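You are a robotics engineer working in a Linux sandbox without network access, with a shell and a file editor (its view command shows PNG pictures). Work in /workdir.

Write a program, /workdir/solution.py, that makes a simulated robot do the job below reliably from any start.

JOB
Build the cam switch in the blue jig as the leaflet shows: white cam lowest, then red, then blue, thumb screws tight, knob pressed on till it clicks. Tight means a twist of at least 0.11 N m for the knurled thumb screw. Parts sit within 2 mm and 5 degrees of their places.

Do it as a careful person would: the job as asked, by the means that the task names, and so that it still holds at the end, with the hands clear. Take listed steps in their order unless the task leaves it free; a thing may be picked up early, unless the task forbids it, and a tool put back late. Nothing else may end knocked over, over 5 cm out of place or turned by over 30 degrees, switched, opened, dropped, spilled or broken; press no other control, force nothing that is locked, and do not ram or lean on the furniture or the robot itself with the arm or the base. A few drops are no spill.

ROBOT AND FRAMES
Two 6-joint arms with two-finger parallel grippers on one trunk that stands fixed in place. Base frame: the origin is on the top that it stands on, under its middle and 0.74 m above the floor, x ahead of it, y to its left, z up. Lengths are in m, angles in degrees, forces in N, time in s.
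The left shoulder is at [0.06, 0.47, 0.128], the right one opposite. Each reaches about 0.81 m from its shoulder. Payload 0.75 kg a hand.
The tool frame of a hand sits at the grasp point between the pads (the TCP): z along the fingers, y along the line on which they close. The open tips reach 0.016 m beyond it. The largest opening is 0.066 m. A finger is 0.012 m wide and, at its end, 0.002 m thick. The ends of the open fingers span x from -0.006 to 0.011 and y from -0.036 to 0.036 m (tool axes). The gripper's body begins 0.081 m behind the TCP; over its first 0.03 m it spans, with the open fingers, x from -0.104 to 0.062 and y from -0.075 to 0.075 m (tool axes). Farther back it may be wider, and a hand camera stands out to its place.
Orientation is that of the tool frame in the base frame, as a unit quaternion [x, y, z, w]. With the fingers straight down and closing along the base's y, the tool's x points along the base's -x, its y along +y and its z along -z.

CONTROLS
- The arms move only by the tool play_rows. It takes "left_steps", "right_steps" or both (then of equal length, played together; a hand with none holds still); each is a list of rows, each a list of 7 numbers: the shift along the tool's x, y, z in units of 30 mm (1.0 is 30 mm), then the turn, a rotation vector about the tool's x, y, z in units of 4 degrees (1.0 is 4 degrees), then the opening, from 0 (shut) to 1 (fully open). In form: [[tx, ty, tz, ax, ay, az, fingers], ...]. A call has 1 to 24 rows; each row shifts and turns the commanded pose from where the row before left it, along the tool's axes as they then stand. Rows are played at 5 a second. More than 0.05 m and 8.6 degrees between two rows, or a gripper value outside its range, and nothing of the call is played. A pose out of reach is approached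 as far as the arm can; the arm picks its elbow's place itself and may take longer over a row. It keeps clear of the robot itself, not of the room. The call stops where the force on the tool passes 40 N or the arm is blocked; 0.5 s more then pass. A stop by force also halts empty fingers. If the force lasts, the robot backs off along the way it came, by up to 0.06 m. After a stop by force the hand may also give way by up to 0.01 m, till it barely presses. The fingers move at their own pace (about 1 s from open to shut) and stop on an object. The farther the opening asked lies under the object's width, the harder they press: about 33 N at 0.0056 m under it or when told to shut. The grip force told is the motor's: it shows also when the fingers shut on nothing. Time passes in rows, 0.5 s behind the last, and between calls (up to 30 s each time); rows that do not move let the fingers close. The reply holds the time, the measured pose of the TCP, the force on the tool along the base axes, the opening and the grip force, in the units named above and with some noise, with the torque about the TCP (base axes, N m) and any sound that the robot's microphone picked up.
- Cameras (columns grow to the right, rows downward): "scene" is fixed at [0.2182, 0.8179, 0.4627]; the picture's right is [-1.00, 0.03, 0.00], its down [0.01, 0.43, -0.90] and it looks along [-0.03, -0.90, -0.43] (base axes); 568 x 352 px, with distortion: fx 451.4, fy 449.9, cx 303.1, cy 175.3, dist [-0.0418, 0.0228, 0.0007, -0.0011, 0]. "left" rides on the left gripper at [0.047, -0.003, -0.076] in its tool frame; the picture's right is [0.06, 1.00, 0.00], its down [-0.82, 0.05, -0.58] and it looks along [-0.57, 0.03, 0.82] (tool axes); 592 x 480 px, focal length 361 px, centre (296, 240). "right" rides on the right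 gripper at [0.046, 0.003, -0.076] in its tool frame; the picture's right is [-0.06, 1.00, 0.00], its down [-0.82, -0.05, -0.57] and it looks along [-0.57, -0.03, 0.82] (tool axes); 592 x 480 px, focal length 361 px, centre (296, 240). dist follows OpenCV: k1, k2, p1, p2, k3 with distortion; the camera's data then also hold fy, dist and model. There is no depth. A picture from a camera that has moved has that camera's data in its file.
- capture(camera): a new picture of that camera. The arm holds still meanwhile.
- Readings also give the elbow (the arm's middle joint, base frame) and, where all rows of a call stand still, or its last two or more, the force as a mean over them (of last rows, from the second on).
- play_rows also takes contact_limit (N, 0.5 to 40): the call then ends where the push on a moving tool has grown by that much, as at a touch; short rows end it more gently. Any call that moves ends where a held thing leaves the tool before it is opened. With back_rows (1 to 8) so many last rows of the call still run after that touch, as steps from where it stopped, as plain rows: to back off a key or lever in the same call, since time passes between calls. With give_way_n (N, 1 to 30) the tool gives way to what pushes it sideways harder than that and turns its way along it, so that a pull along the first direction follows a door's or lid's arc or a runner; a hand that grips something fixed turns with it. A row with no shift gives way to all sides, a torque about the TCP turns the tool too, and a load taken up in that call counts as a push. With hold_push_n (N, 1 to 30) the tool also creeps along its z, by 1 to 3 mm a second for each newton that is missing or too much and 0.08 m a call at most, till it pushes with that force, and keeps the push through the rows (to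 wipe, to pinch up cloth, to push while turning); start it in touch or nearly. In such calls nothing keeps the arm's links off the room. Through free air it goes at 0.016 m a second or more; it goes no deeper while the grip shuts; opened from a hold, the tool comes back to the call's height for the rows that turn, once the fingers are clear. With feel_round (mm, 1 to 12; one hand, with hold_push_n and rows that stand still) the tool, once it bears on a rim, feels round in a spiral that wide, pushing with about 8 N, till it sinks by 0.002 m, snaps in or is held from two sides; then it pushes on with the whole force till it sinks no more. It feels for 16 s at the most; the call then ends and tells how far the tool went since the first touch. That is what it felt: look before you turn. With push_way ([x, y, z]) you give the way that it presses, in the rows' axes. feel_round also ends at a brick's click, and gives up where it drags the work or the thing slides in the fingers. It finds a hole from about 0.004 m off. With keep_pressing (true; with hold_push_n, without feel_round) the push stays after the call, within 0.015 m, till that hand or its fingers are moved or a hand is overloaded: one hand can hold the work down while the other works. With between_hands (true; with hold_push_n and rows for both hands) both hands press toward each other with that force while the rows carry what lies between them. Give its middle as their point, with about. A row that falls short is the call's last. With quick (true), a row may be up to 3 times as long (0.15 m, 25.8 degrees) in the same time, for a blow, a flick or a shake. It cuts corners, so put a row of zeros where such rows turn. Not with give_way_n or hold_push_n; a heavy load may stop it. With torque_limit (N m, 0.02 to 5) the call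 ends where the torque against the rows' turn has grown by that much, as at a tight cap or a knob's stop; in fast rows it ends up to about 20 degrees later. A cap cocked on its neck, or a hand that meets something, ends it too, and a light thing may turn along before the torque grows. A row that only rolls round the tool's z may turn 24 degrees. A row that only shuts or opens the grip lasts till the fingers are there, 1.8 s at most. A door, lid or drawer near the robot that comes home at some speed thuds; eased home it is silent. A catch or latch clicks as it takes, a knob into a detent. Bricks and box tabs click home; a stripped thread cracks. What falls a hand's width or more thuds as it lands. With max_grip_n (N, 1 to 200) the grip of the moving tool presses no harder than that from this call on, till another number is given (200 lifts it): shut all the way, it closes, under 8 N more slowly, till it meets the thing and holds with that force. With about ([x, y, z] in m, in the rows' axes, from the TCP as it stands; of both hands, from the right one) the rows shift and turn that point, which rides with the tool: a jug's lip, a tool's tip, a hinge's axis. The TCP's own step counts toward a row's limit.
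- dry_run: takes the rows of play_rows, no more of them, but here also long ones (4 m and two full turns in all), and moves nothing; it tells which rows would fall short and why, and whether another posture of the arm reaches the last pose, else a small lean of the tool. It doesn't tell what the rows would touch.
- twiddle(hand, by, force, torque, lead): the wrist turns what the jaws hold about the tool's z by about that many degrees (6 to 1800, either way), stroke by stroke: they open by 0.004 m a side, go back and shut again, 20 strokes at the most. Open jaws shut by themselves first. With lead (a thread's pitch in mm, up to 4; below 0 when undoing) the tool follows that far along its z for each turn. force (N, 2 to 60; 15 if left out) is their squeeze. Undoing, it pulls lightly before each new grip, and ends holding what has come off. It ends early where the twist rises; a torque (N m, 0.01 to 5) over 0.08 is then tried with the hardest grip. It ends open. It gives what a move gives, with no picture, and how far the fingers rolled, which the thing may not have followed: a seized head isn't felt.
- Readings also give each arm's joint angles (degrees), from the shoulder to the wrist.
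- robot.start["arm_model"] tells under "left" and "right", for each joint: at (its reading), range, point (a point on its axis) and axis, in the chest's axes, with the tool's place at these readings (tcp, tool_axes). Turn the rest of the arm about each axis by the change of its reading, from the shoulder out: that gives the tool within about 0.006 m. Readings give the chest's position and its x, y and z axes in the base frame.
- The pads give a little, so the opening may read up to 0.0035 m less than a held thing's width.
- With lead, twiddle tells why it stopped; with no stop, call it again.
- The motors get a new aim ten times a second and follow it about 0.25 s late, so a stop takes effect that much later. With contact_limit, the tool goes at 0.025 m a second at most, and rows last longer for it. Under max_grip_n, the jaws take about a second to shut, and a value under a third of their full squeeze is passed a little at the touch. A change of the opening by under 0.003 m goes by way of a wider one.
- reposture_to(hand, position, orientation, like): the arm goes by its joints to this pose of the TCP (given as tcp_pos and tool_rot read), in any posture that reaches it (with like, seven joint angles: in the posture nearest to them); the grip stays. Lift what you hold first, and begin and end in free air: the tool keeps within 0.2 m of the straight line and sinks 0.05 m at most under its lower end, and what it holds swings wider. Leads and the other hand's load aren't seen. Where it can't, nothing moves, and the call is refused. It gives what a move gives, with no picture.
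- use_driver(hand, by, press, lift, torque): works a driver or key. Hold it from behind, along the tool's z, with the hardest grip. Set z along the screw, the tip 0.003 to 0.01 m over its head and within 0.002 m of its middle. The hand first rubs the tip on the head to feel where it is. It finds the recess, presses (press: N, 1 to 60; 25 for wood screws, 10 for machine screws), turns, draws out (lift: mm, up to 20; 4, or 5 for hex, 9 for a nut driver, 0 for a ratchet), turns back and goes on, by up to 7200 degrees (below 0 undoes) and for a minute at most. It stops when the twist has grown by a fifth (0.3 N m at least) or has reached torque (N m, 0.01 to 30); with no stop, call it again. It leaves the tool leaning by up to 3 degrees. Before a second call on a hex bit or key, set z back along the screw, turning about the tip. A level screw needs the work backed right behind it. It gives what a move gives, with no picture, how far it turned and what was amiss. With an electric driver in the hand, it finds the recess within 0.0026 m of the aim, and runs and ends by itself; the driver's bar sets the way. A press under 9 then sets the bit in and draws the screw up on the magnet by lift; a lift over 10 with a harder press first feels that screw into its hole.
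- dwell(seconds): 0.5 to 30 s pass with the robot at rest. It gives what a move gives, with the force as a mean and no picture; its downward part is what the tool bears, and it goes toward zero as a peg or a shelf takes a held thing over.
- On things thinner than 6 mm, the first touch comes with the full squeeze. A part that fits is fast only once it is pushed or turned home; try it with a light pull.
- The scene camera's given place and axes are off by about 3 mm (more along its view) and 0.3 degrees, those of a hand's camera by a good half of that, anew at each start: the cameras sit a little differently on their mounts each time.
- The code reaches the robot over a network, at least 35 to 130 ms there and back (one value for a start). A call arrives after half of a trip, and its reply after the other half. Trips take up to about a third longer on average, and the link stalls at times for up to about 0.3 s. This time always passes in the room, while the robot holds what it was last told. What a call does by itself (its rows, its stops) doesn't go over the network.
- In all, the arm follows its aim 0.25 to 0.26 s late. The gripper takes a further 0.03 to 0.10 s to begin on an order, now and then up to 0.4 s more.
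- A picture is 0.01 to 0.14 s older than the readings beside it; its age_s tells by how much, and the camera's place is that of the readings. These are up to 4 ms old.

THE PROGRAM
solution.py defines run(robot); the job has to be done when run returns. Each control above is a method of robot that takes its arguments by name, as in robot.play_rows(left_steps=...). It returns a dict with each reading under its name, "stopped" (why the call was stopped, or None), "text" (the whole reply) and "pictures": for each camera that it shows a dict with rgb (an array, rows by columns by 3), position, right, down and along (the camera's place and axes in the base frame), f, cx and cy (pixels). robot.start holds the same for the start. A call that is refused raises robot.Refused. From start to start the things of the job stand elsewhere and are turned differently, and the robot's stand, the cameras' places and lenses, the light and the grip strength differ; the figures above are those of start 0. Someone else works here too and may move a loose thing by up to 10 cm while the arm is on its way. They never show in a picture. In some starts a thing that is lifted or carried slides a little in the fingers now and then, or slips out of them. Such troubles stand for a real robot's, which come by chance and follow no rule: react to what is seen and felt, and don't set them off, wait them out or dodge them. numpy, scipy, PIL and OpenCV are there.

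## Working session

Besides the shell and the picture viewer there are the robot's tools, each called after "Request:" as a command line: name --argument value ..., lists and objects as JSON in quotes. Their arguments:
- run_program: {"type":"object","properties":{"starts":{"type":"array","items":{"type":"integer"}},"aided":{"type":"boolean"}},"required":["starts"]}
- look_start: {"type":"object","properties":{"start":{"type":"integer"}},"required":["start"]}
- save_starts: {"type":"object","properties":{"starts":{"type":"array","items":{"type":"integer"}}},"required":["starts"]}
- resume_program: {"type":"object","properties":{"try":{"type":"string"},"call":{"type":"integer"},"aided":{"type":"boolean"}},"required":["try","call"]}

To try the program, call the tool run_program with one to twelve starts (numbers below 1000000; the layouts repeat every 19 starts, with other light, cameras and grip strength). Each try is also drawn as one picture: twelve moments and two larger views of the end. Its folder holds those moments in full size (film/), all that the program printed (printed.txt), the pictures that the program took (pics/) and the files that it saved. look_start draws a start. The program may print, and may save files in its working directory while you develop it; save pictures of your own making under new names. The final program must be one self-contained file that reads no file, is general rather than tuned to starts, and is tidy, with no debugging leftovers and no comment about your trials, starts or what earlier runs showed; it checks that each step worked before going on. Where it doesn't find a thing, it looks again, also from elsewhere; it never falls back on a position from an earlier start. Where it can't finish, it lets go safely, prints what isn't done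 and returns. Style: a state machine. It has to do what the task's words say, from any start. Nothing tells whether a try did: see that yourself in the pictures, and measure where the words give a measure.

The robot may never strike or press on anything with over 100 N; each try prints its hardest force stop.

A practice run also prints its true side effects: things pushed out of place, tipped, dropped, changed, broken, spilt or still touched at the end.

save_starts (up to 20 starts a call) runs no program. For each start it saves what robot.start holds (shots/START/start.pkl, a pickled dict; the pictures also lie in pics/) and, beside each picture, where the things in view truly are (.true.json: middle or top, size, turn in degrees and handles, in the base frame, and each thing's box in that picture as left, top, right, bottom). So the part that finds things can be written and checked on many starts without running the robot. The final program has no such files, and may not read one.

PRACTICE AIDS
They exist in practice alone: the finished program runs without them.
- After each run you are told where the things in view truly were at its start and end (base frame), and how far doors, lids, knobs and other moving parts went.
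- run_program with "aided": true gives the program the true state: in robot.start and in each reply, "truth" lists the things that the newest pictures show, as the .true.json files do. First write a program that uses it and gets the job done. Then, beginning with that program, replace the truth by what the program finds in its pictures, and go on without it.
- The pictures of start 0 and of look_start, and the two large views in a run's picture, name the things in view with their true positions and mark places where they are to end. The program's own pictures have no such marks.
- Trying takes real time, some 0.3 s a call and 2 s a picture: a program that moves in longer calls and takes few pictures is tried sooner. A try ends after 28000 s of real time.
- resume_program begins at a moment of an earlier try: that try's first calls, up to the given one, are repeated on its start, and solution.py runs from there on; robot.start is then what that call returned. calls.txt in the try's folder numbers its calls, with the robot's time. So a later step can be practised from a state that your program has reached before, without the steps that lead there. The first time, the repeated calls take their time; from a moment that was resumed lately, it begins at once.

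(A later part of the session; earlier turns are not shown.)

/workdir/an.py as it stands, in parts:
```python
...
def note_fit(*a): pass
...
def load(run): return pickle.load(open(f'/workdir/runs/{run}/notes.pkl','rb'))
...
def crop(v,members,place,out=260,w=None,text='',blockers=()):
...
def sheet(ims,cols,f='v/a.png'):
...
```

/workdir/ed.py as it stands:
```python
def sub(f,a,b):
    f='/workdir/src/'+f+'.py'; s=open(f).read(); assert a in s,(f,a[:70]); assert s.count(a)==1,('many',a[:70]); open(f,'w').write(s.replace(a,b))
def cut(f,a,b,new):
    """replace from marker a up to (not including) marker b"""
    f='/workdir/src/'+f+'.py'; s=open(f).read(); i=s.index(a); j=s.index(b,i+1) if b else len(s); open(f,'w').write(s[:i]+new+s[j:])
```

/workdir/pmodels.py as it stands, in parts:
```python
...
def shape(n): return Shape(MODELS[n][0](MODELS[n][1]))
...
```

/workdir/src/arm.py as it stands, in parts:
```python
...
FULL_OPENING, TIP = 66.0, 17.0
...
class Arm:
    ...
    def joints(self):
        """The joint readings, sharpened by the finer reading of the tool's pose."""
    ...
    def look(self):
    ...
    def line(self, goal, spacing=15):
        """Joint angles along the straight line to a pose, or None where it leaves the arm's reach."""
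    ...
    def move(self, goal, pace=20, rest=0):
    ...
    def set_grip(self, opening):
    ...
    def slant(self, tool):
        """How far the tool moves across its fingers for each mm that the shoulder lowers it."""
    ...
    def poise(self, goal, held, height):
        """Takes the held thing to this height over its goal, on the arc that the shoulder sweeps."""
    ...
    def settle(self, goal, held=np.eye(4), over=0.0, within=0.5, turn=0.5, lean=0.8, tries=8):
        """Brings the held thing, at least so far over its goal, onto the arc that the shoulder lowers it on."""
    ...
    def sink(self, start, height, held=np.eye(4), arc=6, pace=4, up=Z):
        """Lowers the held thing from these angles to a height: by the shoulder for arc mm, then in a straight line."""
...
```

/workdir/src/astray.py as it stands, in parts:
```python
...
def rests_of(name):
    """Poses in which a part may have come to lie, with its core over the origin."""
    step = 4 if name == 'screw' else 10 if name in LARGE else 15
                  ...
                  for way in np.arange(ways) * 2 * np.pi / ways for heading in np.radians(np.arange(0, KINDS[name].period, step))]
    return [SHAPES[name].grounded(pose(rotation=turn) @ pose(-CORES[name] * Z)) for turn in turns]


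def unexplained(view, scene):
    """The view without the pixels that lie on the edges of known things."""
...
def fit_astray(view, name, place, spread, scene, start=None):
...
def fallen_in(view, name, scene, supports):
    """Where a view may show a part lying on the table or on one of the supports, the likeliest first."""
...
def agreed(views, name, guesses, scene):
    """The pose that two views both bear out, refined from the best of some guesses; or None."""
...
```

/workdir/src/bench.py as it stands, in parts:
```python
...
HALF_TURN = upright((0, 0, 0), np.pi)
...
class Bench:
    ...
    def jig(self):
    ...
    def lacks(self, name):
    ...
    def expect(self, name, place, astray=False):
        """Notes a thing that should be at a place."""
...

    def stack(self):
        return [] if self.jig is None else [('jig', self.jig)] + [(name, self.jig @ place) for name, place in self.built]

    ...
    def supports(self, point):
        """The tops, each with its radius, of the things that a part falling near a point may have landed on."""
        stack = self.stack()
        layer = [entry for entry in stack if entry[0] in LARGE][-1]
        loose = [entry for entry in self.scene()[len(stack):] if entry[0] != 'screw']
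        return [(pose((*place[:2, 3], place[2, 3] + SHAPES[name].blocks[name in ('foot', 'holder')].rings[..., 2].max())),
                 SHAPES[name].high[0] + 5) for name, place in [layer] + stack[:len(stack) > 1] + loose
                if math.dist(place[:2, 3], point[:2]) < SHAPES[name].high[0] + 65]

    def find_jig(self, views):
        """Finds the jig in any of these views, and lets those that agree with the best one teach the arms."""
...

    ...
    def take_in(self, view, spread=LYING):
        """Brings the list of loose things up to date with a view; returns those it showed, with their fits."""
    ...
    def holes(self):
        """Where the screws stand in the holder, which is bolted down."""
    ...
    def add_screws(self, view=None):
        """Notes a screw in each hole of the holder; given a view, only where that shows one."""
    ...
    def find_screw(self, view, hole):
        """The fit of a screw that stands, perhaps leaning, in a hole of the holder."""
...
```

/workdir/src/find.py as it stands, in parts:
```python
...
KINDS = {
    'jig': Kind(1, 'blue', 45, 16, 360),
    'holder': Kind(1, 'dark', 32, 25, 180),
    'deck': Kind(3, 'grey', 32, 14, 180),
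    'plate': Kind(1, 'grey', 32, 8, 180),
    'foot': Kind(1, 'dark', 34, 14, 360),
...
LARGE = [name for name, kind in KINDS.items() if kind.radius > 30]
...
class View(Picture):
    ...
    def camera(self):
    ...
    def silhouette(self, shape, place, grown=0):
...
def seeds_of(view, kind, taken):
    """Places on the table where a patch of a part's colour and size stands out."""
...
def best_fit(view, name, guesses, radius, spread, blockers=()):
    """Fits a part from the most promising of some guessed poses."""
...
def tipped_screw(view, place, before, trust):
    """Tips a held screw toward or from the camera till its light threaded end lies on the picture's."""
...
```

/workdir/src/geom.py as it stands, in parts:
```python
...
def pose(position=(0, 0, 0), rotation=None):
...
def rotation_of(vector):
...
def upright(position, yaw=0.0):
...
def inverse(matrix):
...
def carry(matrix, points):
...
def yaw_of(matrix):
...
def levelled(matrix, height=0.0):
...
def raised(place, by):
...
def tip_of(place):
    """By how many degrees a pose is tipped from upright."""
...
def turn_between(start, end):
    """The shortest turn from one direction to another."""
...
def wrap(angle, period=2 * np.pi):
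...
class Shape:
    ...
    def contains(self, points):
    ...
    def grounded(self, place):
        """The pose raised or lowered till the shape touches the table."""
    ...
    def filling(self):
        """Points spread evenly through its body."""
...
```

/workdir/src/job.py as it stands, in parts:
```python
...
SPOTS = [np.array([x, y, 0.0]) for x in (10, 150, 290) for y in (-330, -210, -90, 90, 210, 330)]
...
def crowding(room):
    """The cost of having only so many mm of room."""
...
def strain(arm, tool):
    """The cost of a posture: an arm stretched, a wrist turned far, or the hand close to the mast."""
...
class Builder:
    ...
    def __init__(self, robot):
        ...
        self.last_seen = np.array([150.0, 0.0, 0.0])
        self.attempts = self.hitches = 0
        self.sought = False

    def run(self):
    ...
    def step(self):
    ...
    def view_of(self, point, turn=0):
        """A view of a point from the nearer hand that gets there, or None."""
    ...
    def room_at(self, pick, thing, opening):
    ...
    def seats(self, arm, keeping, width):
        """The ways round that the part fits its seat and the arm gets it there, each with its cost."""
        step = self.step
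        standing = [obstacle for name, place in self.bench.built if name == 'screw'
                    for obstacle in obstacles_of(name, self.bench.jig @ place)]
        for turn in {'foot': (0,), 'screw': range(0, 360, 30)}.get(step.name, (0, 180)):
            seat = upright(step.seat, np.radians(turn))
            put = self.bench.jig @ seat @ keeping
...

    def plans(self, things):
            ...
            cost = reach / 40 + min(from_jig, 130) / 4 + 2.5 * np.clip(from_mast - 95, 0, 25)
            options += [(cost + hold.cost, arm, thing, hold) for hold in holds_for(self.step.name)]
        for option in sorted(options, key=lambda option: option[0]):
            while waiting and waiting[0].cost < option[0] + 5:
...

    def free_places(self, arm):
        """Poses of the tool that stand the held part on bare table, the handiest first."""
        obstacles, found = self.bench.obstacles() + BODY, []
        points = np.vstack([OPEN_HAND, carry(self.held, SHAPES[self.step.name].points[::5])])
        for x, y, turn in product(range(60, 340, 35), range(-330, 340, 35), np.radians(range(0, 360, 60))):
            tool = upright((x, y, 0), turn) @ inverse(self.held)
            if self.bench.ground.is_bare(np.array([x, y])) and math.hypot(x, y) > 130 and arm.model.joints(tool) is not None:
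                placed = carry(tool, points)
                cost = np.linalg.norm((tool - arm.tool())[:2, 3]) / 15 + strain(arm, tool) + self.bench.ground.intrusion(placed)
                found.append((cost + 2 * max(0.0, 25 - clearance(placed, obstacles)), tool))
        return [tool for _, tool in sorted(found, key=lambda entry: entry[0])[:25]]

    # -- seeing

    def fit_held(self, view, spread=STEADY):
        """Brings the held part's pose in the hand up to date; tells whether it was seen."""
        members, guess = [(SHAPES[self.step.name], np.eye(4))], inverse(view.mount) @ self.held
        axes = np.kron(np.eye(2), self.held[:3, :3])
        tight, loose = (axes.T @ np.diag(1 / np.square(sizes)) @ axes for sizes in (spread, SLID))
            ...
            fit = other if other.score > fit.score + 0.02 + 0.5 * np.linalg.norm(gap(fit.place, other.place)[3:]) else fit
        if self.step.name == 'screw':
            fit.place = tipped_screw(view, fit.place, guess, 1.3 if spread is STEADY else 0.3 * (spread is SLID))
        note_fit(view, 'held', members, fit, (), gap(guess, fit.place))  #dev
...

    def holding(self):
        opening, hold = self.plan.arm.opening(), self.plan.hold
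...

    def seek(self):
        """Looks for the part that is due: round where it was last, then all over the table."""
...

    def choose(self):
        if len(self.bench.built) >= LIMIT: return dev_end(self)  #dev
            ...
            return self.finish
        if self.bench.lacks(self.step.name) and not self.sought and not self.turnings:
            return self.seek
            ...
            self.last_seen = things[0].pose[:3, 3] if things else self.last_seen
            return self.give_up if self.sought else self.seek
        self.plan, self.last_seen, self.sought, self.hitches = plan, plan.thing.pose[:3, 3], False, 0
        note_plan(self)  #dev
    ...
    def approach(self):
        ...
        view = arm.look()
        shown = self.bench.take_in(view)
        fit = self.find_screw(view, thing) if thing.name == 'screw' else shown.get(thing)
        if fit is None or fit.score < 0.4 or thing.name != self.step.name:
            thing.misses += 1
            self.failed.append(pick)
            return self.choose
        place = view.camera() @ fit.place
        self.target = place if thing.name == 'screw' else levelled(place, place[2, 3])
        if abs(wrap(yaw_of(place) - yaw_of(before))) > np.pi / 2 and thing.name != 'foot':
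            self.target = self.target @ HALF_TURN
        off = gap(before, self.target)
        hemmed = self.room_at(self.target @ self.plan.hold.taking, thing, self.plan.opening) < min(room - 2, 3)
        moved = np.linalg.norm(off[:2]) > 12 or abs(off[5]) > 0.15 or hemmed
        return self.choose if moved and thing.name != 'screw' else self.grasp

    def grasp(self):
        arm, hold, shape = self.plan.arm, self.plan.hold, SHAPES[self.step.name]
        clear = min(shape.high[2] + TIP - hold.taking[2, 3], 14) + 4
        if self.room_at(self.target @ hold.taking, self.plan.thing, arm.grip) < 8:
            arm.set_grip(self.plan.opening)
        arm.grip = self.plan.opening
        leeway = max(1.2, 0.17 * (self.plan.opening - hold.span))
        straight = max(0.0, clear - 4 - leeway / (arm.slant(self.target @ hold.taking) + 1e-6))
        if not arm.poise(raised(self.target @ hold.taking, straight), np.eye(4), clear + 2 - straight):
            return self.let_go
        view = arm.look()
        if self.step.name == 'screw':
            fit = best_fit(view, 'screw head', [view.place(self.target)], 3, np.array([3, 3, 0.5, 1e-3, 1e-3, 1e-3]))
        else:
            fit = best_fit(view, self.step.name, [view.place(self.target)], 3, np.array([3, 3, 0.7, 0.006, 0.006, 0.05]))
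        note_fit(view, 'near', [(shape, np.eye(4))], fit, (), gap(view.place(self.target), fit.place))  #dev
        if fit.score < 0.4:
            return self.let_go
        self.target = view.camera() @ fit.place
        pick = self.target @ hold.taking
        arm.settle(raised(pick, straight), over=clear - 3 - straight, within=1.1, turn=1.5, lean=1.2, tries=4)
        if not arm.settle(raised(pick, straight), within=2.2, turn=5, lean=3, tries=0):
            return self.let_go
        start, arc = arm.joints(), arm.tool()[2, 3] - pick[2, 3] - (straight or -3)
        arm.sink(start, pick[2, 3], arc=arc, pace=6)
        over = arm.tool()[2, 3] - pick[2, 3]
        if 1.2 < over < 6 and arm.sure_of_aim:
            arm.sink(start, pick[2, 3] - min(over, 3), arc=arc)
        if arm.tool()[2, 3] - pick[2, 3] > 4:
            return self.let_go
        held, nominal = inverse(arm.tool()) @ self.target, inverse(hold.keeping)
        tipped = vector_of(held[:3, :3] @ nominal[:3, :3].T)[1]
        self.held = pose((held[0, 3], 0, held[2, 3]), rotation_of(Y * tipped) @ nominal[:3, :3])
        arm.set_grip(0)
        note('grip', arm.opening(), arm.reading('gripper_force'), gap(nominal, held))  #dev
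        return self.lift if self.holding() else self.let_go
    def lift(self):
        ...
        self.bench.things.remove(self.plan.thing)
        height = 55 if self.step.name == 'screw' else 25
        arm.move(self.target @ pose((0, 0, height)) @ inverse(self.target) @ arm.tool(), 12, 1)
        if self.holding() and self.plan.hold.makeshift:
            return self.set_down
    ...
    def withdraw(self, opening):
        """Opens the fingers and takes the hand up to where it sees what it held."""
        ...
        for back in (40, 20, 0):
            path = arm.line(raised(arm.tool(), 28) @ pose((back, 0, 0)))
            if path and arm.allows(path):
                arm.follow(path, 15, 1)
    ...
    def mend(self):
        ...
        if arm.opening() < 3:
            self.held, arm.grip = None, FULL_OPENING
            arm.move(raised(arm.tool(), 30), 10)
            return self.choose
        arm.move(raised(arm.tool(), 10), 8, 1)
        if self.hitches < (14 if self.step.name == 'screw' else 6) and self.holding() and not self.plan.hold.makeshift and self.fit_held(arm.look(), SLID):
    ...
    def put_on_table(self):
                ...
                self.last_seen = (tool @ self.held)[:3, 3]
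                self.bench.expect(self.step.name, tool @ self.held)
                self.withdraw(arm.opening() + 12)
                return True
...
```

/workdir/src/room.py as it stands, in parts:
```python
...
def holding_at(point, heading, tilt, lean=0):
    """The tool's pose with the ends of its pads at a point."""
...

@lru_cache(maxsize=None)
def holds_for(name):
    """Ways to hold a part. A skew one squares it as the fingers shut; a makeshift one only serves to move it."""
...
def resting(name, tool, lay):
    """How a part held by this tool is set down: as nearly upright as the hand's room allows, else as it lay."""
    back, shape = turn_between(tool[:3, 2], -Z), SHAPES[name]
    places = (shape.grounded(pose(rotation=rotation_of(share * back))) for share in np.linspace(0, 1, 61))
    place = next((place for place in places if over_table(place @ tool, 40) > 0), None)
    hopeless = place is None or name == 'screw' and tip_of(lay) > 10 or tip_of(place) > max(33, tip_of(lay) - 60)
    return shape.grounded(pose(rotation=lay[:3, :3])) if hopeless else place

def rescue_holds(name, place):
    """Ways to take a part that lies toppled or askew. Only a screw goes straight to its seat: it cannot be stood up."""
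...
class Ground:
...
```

```bash
cd /workdir && export OMP_NUM_THREADS=1 && cat > _e.py <<'E'
from ed import *
cut('bench',"        stack = self.stack()\n        layer","    def find_jig(",'''        stack = self.stack()
        layers = [entry for entry in stack if entry[0] in LARGE]
        loose = [entry for entry in self.scene()[len(stack):] if entry[0] != 'screw']
        return [(pose((*place[:2, 3], place[2, 3] + KINDS[name].height + 4)), SHAPES[name].high[0] + 5)
                for name, place in layers[:1] + layers[1:][-1:] + loose
                if math.dist(place[:2, 3], point[:2]) < SHAPES[name].high[0] + 65]

''')
sub('job',"        self.attempts = self.hitches = 0\n        self.sought = False\n","        self.attempts = self.hitches = self.searches = 0\n")
sub('job',"""        step = self.step
        standing = [obstacle for name, place in self.bench.built if name == 'screw'
                    for obstacle in obstacles_of(name, self.bench.jig @ place)]
""","""        step = self.step
        standing = [obstacle for name, place in self.bench.stack()
                    if name == 'screw' or name == 'star wheel' and step.name == 'screw'
                    for obstacle in obstacles_of(name, place, name == 'star wheel')]
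""")
sub('job',"""            options += [(cost + hold.cost, arm, thing, hold) for hold in holds_for(self.step.name)]
""","""            holds = rescue_holds(thing.name, thing.pose) if thing.astray else []
            holds += holds_for(thing.name) * (not thing.astray or tip_of(thing.pose) < 6)
            options += [(cost + hold.cost, arm, thing, hold) for hold in holds]
""")
cut('job',"    def free_places(self","    # -- seeing",'''    def free_places(self, arm):
        """Poses of the tool that put the held part on bare table, the handiest first."""
        name, obstacles, found = self.step.name, self.bench.obstacles() + BODY, []
        rest = resting(name, inverse(self.held), self.target)
        points = np.vstack([OPEN_HAND, carry(self.held, SHAPES[name].points[::5])])
        for x, y, turn in product(range(60, 340, 35), range(-330, 340, 35), np.radians(range(0, 360, 30))):
            place = upright((x, y, 0), turn) @ rest @ pose(-CORES[name] * Z * (1, 1, 0))
            tool = place @ inverse(self.held)
            if self.bench.ground.is_bare(place[:3, 3]) and math.hypot(x, y) > 130 and arm.model.joints(tool) is not None:
                placed = carry(tool, points)
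                cost = np.linalg.norm((tool - arm.tool())[:2, 3]) / 15 + strain(arm, tool) + self.bench.ground.intrusion(placed)
                if 45 < tip_of(rest) < 110:
                    next_pick = holding_at(carry(place, CORES[name] * Z), math.degrees(math.atan2(*-place[1::-1, 2])), -45)
                    cost += min(strain(arm, next_pick), 60) + crowding(clearance(carry(next_pick, OPEN_HAND), obstacles) - 8)
                found.append((cost + 2 * max(0.0, 25 - clearance(placed, obstacles)), tool))
        return [tool for _, tool in sorted(found, key=lambda entry: entry[0])[:25]]

'''.replace(" @ pose(-CORES[name] * Z * (1, 1, 0))",""))
sub('job',"        if self.step.name == 'screw':\n            fit.place = tipped_screw(","        if self.step.name == 'screw' and not self.plan.thing.astray:\n            fit.place = tipped_screw(")
cut('job',"    def seek(self):","    def choose(self):",'''    def find_fallen(self, view):
        """Looks in a view for the part that is due, lying in any way, and makes sure of it from two more sides."""
        name, scene = self.step.name, self.bench.scene()
        for guesses in fallen_in(view, name, scene, self.bench.supports(self.last_seen))[:2]:
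            core = carry(guesses[0], CORES[name] * Z)
            views = [other for other in (self.view_of(core, turn) for turn in (-30, 30)) if other is not None]
            for other in views:
                self.bench.take_in(other)
            if not self.bench.lacks(name):
                return
            place = agreed((views + [view])[:2], name, guesses, self.bench.scene()) if views else None
            if place is not None:
                self.bench.note_fallen(name, place)
                return

    def seek(self):
        """Looks for the part that is due, round where it was last and then farther off; the second time, everywhere."""
        self.searches += 1
        name, bench, seen = self.step.name, self.bench, set()
        bench.things = [thing for thing in bench.things if not (thing.astray and thing.name == name)]
        on_stack = math.dist(self.last_seen[:2], bench.jig[:2, 3]) < 60
        near = np.r_[self.last_seen[:2], self.step.seat[2] * on_stack if name != 'screw' else 110 * on_stack]
        spots = sorted(SPOTS + [hole[:3, 3] for hole in bench.holes()[:name == 'screw']], key=lambda spot: math.dist(spot, near))
        for spot, turn in [(near, turn) for turn in (0, 55, -55)] + [(spot, 0) for spot in spots]:
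            view = self.view_of(spot, turn)
            if view is None:
                continue
            seen.update(bench.take_in(view))
            if name == 'screw':
                bench.add_screws(view)
            if bench.lacks(name):
                self.find_fallen(view)
            if self.searches == 1 and not bench.lacks(name):
                return self.choose
        bench.things = [thing for thing in bench.things if thing in seen or thing.name == 'holder' or not thing.on_table]
        return self.choose

''')
sub('job',"and not self.sought and not self.turnings","and not self.searches and not self.turnings")
sub('job',"return self.give_up if self.sought else self.seek","return self.seek if self.searches < 2 else self.give_up")
sub('job',"self.plan, self.last_seen, self.sought, self.hitches = plan, plan.thing.pose[:3, 3], False, 0","self.plan, self.last_seen, self.searches, self.hitches = plan, plan.thing.pose[:3, 3], 0, 0")
cut('job',"        shown = self.bench.take_in(view)\n        fit = self.find_screw","    def grasp(self):",'''        shown = self.bench.take_in(view)
        fit = shown.get(thing) if thing.on_table else self.fit_apart(view, thing.pose, 2)
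        if fit is None or fit.score < 0.4 or thing.name != self.step.name:
            thing.misses += 1
            self.failed.append(pick)
            return self.choose
        place = view.camera() @ fit.place
        self.target = levelled(place, place[2, 3]) if thing.on_table else place
        if thing.on_table and abs(wrap(yaw_of(place) - yaw_of(before))) > np.pi / 2 and thing.name != 'foot':
            self.target = self.target @ HALF_TURN
        if thing.astray:
            thing.pose = place
        off = gap(before, self.target)
        hemmed = self.room_at(self.target @ self.plan.hold.taking, thing, self.plan.opening) < min(room - 2, 3)
        moved = np.linalg.norm(off[:2]) > 12 or abs(off[5]) > 0.15 or thing.astray and np.linalg.norm(off[3:]) > 0.08
        return self.choose if (moved or hemmed) and not thing.in_holder else self.grasp

''')
sub('job',"    def holding(self):",'''    def fit_apart(self, view, place, doubt):
        """The fit of the part to be taken, when it stands in the holder or lies astray."""
        thing = self.plan.thing
        if thing.in_holder:
            return self.bench.find_screw(view, place)
        fit = fit_astray(view, thing.name, place, doubt * np.array([1, 1, 1, 0.005, 0.005, 0.005]), self.bench.scene(thing))
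        note_fit(view, 'placed', [(SHAPES[thing.name], np.eye(4))], fit, (), gap(view.place(place), fit.place))  #dev
        return fit

    def holding(self):''')
cut('job',"    def grasp(self):","        held, nominal =",'''    def grasp(self):
        arm, hold, thing = self.plan.arm, self.plan.hold, self.plan.thing
        pick = self.target @ hold.taking
        clear = min(carry(self.target, SHAPES[thing.name].corners)[:, 2].max() + TIP - pick[2, 3], 14) + 4
        if self.room_at(pick, thing, arm.grip) < 8:
            arm.set_grip(self.plan.opening)
        arm.grip = self.plan.opening
        leeway = max(1.2, 0.17 * (self.plan.opening - hold.span))
        straight = max(0.0, clear - 4 - leeway / (arm.slant(pick) + 1e-6))
        up = (Z - pick[2, 1] * pick[:3, 1]) / (1 - pick[2, 1] ** 2)
        if not arm.poise(pose(up * straight) @ pick, np.eye(4), clear + 2 - straight):
            return self.let_go
        view = arm.look()
        if thing.astray:
            fit = self.fit_apart(view, self.target, 1)
        elif thing.in_holder:
            fit = best_fit(view, 'screw head', [view.place(self.target)], 3, np.array([3, 3, 0.5, 1e-3, 1e-3, 1e-3]))
        else:
            fit = best_fit(view, thing.name, [view.place(self.target)], 3, np.array([3, 3, 0.7, 0.006, 0.006, 0.05]))
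        note_fit(view, 'near', [(SHAPES[thing.name], np.eye(4))], fit, (), gap(view.place(self.target), fit.place))  #dev
        if fit.score < 0.4:
            return self.let_go
        self.target = view.camera() @ fit.place
        pick = self.target @ hold.taking
        arm.settle(pose(up * straight) @ pick, over=clear - 3 - straight, within=1.1, turn=1.5, lean=1.2, tries=4)
        if not arm.settle(pose(up * straight) @ pick, within=2.2, turn=5, lean=3, tries=0):
            return self.let_go
        start, arc = arm.joints(), arm.tool()[2, 3] - pick[2, 3] - (straight or -3)
        arm.sink(start, pick[2, 3], arc=arc, pace=6, up=up)
        over = arm.tool()[2, 3] - pick[2, 3]
        if 1.2 < over < 6 and arm.sure_of_aim:
            arm.sink(start, pick[2, 3] - min(over, 3), arc=arc, up=up)
        if arm.tool()[2, 3] - pick[2, 3] > 4:
            return self.let_go
''')
sub('job',"self.held = pose((held[0, 3], 0, held[2, 3]),","self.held = pose((held[0, 3], nominal[1, 3], held[2, 3]),")
sub('job',"""        height = 55 if self.step.name == 'screw' else 25
        arm.move(self.target @ pose((0, 0, height)) @ inverse(self.target) @ arm.tool(), 12, 1)
""","""        arm.move(pose(55 * self.target[:3, 2] if self.plan.thing.in_holder else 25 * Z) @ arm.tool(), 12, 1)
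""")
sub('job',"""            self.held, arm.grip = None, FULL_OPENING
            arm.move(raised(arm.tool(), 30), 10)
            return self.choose
""","""            self.withdraw(self.plan.hold.width + 8)
            seat = self.plan.seat
            over_seat = seat is not None and math.dist(self.last_seen[:2], (self.bench.jig @ seat)[:2, 3]) < 20
            return self.check if over_seat else self.choose
""")
sub('job',"""                self.bench.expect(self.step.name, tool @ self.held)
""","""                if tip_of(tool @ self.held) < 10:
                    self.bench.expect(self.step.name, levelled(tool @ self.held))
""")
sub('bench',"    def stack(self):",'''    def note_fallen(self, name, place):
        """Notes a part that lies astray, and forgets whatever it had been taken for."""
        likely = [there for _, there in self.scene()]
        self.things = [thing for thing in self.things
                       if math.dist(thing.pose[:2, 3], place[:2, 3]) > 25 or any(thing.pose is there for there in likely)]
        self.expect(name, place, True)

    def stack(self):''')
E
python _e.py; cat da.out
```

```text
(no output)
```

```bash
cd /workdir && while pgrep -f "python da.py" >/dev/null; do sleep 5; done; cat da.out
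```

```text
(no output)
```

```bash
cd /workdir && ps aux | grep -c "da.py"; ps aux | grep python | head -5; ls -la da.out da.pkl nohup.out 2>&1; which pgrep
```

```text
4
agent    30649  0.0  0.0   4320  2664 ?        S    03:52   0:00 grep python
ls: cannot access 'da.pkl': No such file or directory
ls: cannot access 'nohup.out': No such file or directory
-rw-r--r-- 1 agent agent 0 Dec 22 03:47 da.out
/sbin/pgrep
```

```bash
cd /workdir && export OMP_NUM_THREADS=1 && cat > _e.py <<'E'
from ed import *
sub('astray',"@lru_cache(maxsize=None)\ndef rests_of",'''def lying(name, rotation):
    """The pose of a part that lies so on the table, with its core over the origin."""
    return SHAPES[name].grounded(pose(rotation=rotation) @ pose(-CORES[name] * Z))


@lru_cache(maxsize=None)
def rests_of''')
sub('astray','"""Poses in which a part may have come to lie, with its core over the origin."""','"""Poses in which a part may have come to lie: on any of its sides, or leaning on something."""')
sub('astray',"[SHAPES[name].grounded(pose(rotation=turn) @ pose(-CORES[name] * Z)) for turn in turns]","[lying(name, turn) for turn in turns]")
sub('room',"""    back, shape = turn_between(tool[:3, 2], -Z), SHAPES[name]
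    places = (shape.grounded(pose(rotation=rotation_of(share * back))) for share in np.linspace(0, 1, 61))""","""    back = turn_between(tool[:3, 2], -Z)
    places = (lying(name, rotation_of(share * back)) for share in np.linspace(0, 1, 61))""")
sub('room',"shape.grounded(pose(rotation=lay[:3, :3])) if","lying(name, lay[:3, :3]) if")
sub('job',"self.bench.ground.is_bare(place[:3, 3])","self.bench.ground.is_bare(np.array([x, y]))")
sub('job',"self.step.seat[2] * on_stack if name != 'screw' else 110 * on_stack]","on_stack * max(place[2, 3] for _, place in bench.stack())]")
sub('job',"""            path = arm.line(raised(arm.tool(), 28) @ pose((back, 0, 0)))
""","""            path = arm.line(raised(arm.tool(), max(28, 18 - back * arm.tool()[2, 0])) @ pose((back, 0, 0)))
""")
E
python _e.py; while ps aux | grep -q "[d]a.py"; do sleep 5; done; cat da.out
```

```text
deck  25p:209 68p:215(1,-0)
housing  4p:130(4,-1) 18p:101(3,0) 37p:-- 48p:141(3,-0) 76p:114 86p:74(2,0) 97p:116(2,-0) 116p:139(5,0)
plate  8p:142(5,-0) 29p:104(2,0) 49p:131(2,0) 79p:111(1,0) 111p:111(5,0) 124p:71(1,2)
bridge  6t:36(6,17) 7t:24(303,2) 10s:21 11t:17(1,81) 12t:-- 21s:-- 22t:31(2,16) 26t:23 30p:39(2,-4) 35p:34(5,10) 39p:25(5,0) 40t:30(5,5) 44t:12(3,64) 52s:-- 53t:36(2,-6) 55p:20(2,71) 71p:37(3,-4) 72t:24(5,11) 74s:41(6,-177) 81t:-- 84p:-- 88p:24(6,86) 95p:28(3,6) 98t:25(4,2) 107t:29(5,5) 114t:37(5,2) 115t:30(6,3) 119t:30(2,3) 123s:--
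white cam  33t:35 43t:25(2,1) 82t:-- 93t:36 117s:24
red cam  1t:28(6,1) 73t:41(5,0) 91s:-- 100t:42(7,1) 112s:-- 125t:33(2,0)
blue cam  47s:12 63s:31 65p:36(4,-0) 94t:33(3,1) 106s:-- 127t:37
star wheel  0t:-- 36s:-- 69s:-- 80s:-- 96s:-- 99t:52(5,-0) 109t:53(7,0) 120p:49(3,-0)
dial ring  57p:-- 101s:22 128s:--
knob  9t:68 16s:-- 23t:41 41s:16 46t:-- 58s:-- 70t:62 85s:46 90t:52 103p:47 110t:--
screw  3t:37 5s:22 14t:-- 15t:-- 27p:36 31s:34 32p:14 38t:36 42t:-- 50t:-- 56t:-- 60t:-- 66p:-- 67p:25 75t:-- 77p:19 87p:39 89p:-- 102t:17 104t:-- 108t:-- 113t:30 118t:11 122t:--
time 9.834841811 37.34490894300001
```

View /workdir/v/d0.png

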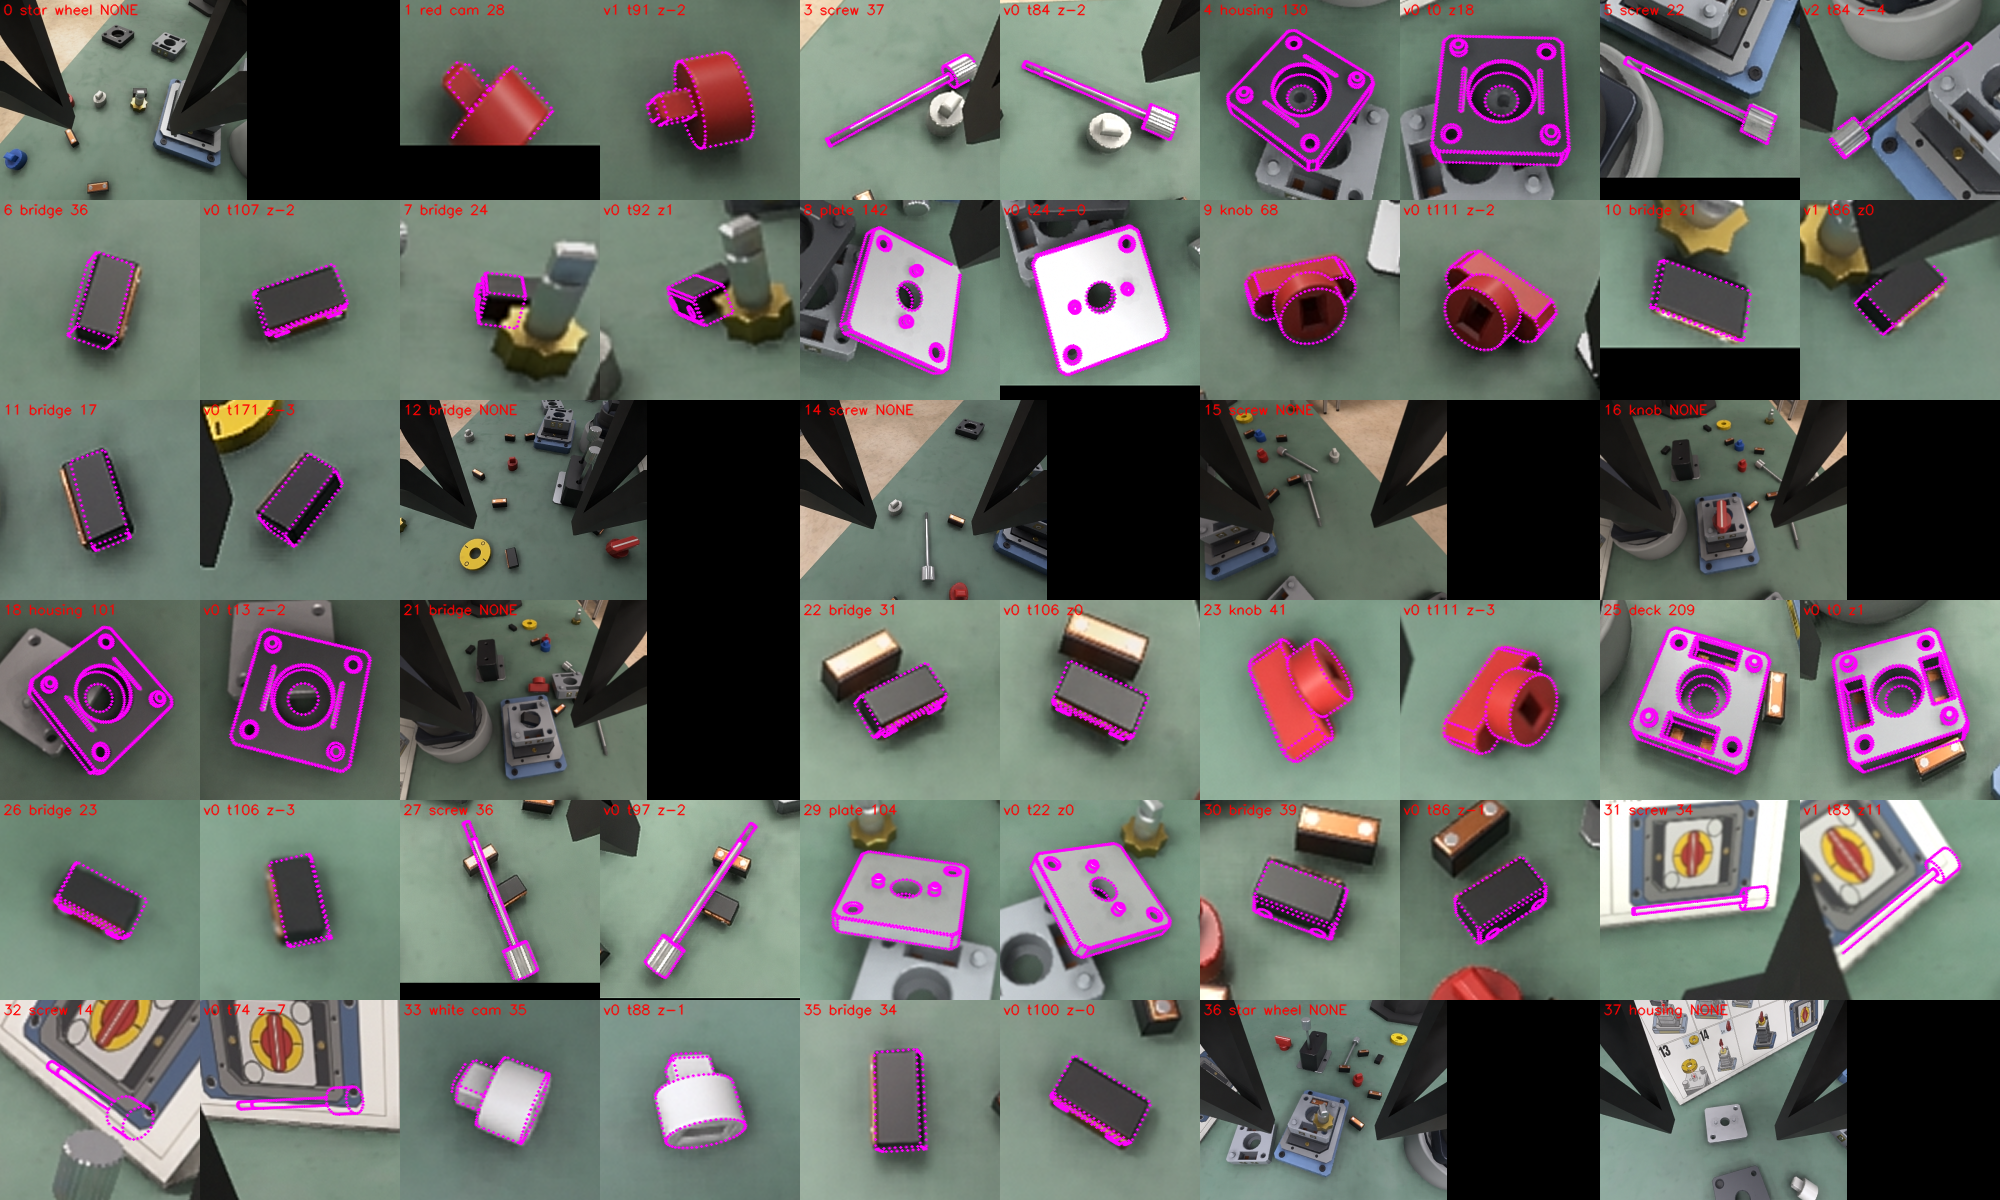

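```bash
cd /workdir && export OMP_NUM_THREADS=1 && cat > _a.py <<'E'
from an import *
K=pickle.load(open('drops.pkl','rb')); ims=[]
def parts(view,rest,name,fit,scene):
    shape, place = SHAPES[name], view.camera() @ fit.place
    body = carry(place, shape.filling[::7]); pixels = view.project(carry(fit.place, shape.filling[::7])); pixels = pixels[view.shows(pixels)]
    if not len(pixels): return 'out'
    coloured, table = (view.sample(view.colours[colour].astype(np.float32), pixels).mean() for colour in (KINDS[name].colour, 'table'))
    inside = sum(SHAPES[other].contains(carry(inverse(there), body)).mean() for other, there in scene)
    own = fit_edges(rest, [(shape, np.eye(4))], fit.place, np.full(6, 1e-4), (), (2,))
    return f's{fit.score:.2f}/{fit.count:.0f} own{own.score:.2f}/{own.count:.0f} vis{len(pixels)/len(body):.2f} under{(body[:,2]<-1).mean():.2f} col{coloured:.2f} tab{table:.2f} in{inside:.2f} tip{tip_of(place):.0f}'
for i in map(int,sys.argv[1:]):
    c=K[i]; name=c['name']; N,C=load(c['run'])
    stack=[('jig',c['jig'])]+[(n,c['jig']@p) for n,p in c['built']]; scene=stack+[(n,p) for n,p,_ in c['after']]
    sup=[(pose((*p[:2,3],p[2,3]+KINDS[n].height+4)),SHAPES[n].high[0]+5) for n,p in stack[-1:] if c['mode']=='stack']
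    for k in c['views'][:2]:
        view=view_of(c['run'],N,k); members, kind, rest = [(SHAPES[name], np.eye(4))], KINDS[name], unexplained(view, scene)
        taken = np.any([view.silhouette(SHAPES[other], view.place(there), 2) for other, there in scene], 0); F=[]
        for spot,radius in [(pose((*seed, 0)), 0.8 * kind.radius) for seed in seeds_of(view, kind, taken)[:4]]+sup:
            reach = int(radius * view.focal / view.place(spot)[2, 3]) + 2
            tries = sorted((slide(rest, members, view.place(spot @ place), reach) for place in rests_of(name)), key=lambda tried: -tried[0])
            fit=best_of(fit_astray(view, name, view.camera() @ start, ASKEW, scene, start) for _,start in tries[:10])
            F.append((fit.score*(fit.count>40),fit,spot[:3,3],tries[0][0]))
        F.sort(key=lambda f:-f[0])
        for _,fit,s,t in F[:2]: print(i,name,k,s.round(),f'{t:.2f}',parts(view,rest,name,fit,scene))
        if F: ims.append(crop(view,members,F[0][1].place,250,w=260 if name=='screw' else 150,text=f'{i} {k}'))
sheet(ims,8)
E
python _a.py 14 15 42 50 12 16 36 58 37 91 82 128
```

```text
14 screw 207 [213. 115.   0.] 0.78 s0.65/146 own0.41/133 vis1.00 under0.70 col1.00 tab0.00 in0.15 tip89
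14 screw 207 [233.  93.   0.] 0.48 s0.47/180 own0.29/161 vis1.00 under1.00 col0.54 tab0.46 in0.00 tip94
14 screw 210 [230.  96.   0.] 0.55 s0.63/158 own0.28/153 vis1.00 under0.73 col0.49 tab0.51 in0.09 tip88
14 screw 210 [254.  50.   0.] 0.54 s0.49/142 own0.43/147 vis1.00 under0.97 col0.57 tab0.43 in0.00 tip92
15 screw 235 [224. -47.   0.] 0.66 s0.65/176 own0.26/173 vis1.00 under0.01 col0.66 tab0.34 in0.00 tip85
15 screw 235 [238.  25.   0.] 0.82 s0.62/181 own0.33/183 vis1.00 under0.22 col0.99 tab0.01 in0.00 tip81
15 screw 238 [211. 136.   0.] 0.69 s0.79/123 own0.80/102 vis1.00 under0.33 col0.92 tab0.01 in0.04 tip91
15 screw 238 [237.  28.   0.] 0.80 s0.60/183 own0.37/173 vis1.00 under0.05 col0.98 tab0.02 in0.00 tip82
42 screw 125 [129. 247.   0.] 0.66 s0.70/175 own0.24/172 vis1.00 under0.15 col0.58 tab0.42 in0.00 tip82
42 screw 125 [137. 179.   0.] 0.90 s0.66/183 own0.26/170 vis1.00 under0.00 col0.98 tab0.02 in0.00 tip84
42 screw 128 [128. 247.   0.] 0.51 s0.46/88 own0.37/96 vis0.79 under1.00 col0.37 tab0.63 in0.00 tip97
42 screw 128 [130. 229.   0.] 0.35 s0.36/172 own0.13/172 vis0.95 under0.46 col0.43 tab0.57 in0.00 tip95
50 screw 355 [136. 187.   0.] 0.84 s0.64/183 own0.22/168 vis1.00 under0.00 col0.96 tab0.03 in0.00 tip83
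50 screw 355 [198. 203.   0.] 0.34 s0.38/110 own0.28/131 vis1.00 under0.53 col0.65 tab0.16 in0.00 tip83
50 screw 358 [255. 321.   0.] 0.84 s0.66/183 own0.38/182 vis1.00 under0.01 col0.95 tab0.05 in0.00 tip85
50 screw 358 [201. 207.   0.] 0.50 s0.49/98 own0.42/87 vis0.79 under0.96 col0.85 tab0.15 in0.00 tip92
12 bridge 156 [118. 295.   0.] 0.93 s0.90/69 own0.85/92 vis1.00 under0.03 col0.96 tab0.04 in0.00 tip93
12 bridge 156 [48. -7.  0.] 0.59 s0.61/149 own0.53/58 vis1.00 under0.19 col0.71 tab0.12 in0.00 tip91
12 bridge 159 [117. 295.   0.] 0.94 s0.93/92 own0.93/77 vis1.00 under0.00 col0.70 tab0.30 in0.00 tip93
12 bridge 159 [ 69. 373.   0.] 0.59 s0.56/55 own0.56/55 vis0.84 under0.00 col0.91 tab0.09 in0.00 tip87
16 knob 268 [112. -19.  52.] 0.60 s0.45/288 own0.39/31 vis1.00 under0.00 col0.45 tab0.00 in0.00 tip72
16 knob 271 [112. -19.  52.] 0.82 s0.44/187 own0.43/185 vis1.00 under0.00 col0.00 tab0.00 in0.00 tip51
36 star wheel 295 [194.  -1.  50.] 0.21 s0.46/162 own0.38/36 vis1.00 under0.00 col0.06 tab0.00 in0.31 tip109
36 star wheel 298 [194.  -1.  50.] 0.35 s0.50/152 own0.30/39 vis1.00 under0.00 col0.00 tab0.00 in0.39 tip111
58 knob 242 [112. -20.  34.] 0.46 s0.44/171 own0.24/93 vis1.00 under0.00 col0.00 tab0.48 in0.12 tip82
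58 knob 245 [112. -20.  34.] 0.64 s0.48/181 own0.57/265 vis1.00 under0.00 col0.00 tab0.00 in0.00 tip49
37 housing 324 [146. 428.   0.] 0.90 s0.67/42 own0.75/42 vis0.35 under0.03 col1.00 tab0.00 in0.00 tip89
37 housing 324 [350. 330.   0.] 0.67 s0.64/209 own0.64/209 vis1.00 under0.00 col0.16 tab0.00 in0.00 tip178
91 red cam 308 [278. 197.   0.] 0.75 s0.65/91 own0.60/135 vis1.00 under0.00 col1.00 tab0.00 in0.00 tip79
91 red cam 308 [290. 219.   0.] 0.74 s0.63/126 own0.62/126 vis1.00 under0.00 col1.00 tab0.00 in0.00 tip79
91 red cam 311 [108.   1.  50.] 0.38 s0.54/59 own0.17/9 vis1.00 under0.00 col0.00 tab0.00 in0.46 tip123
82 white cam 340 [  60. -119.    0.] 0.61 s0.65/117 own0.63/107 vis1.00 under0.00 col0.46 tab0.54 in0.00 tip94
82 white cam 340 [100. -65.   0.] 0.61 s0.60/121 own0.60/121 vis1.00 under0.68 col0.12 tab0.64 in0.00 tip38
82 white cam 343 [  -8. -220.    0.] 0.73 s0.68/108 own0.66/106 vis1.00 under0.72 col0.66 tab0.34 in0.00 tip158
82 white cam 343 [  58. -118.    0.] 0.66 s0.62/84 own0.58/82 vis1.00 under0.79 col0.73 tab0.27 in0.00 tip108
128 dial ring 418 [112. -20.  52.] 0.61 s0.38/111 own0.20/30 vis1.00 under0.00 col0.00 tab0.00 in0.00 tip95
128 dial ring 421 [112. -20.  52.] 0.81 s0.35/104 own0.33/109 vis1.00 under0.00 col0.50 tab0.01 in0.00 tip80
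```

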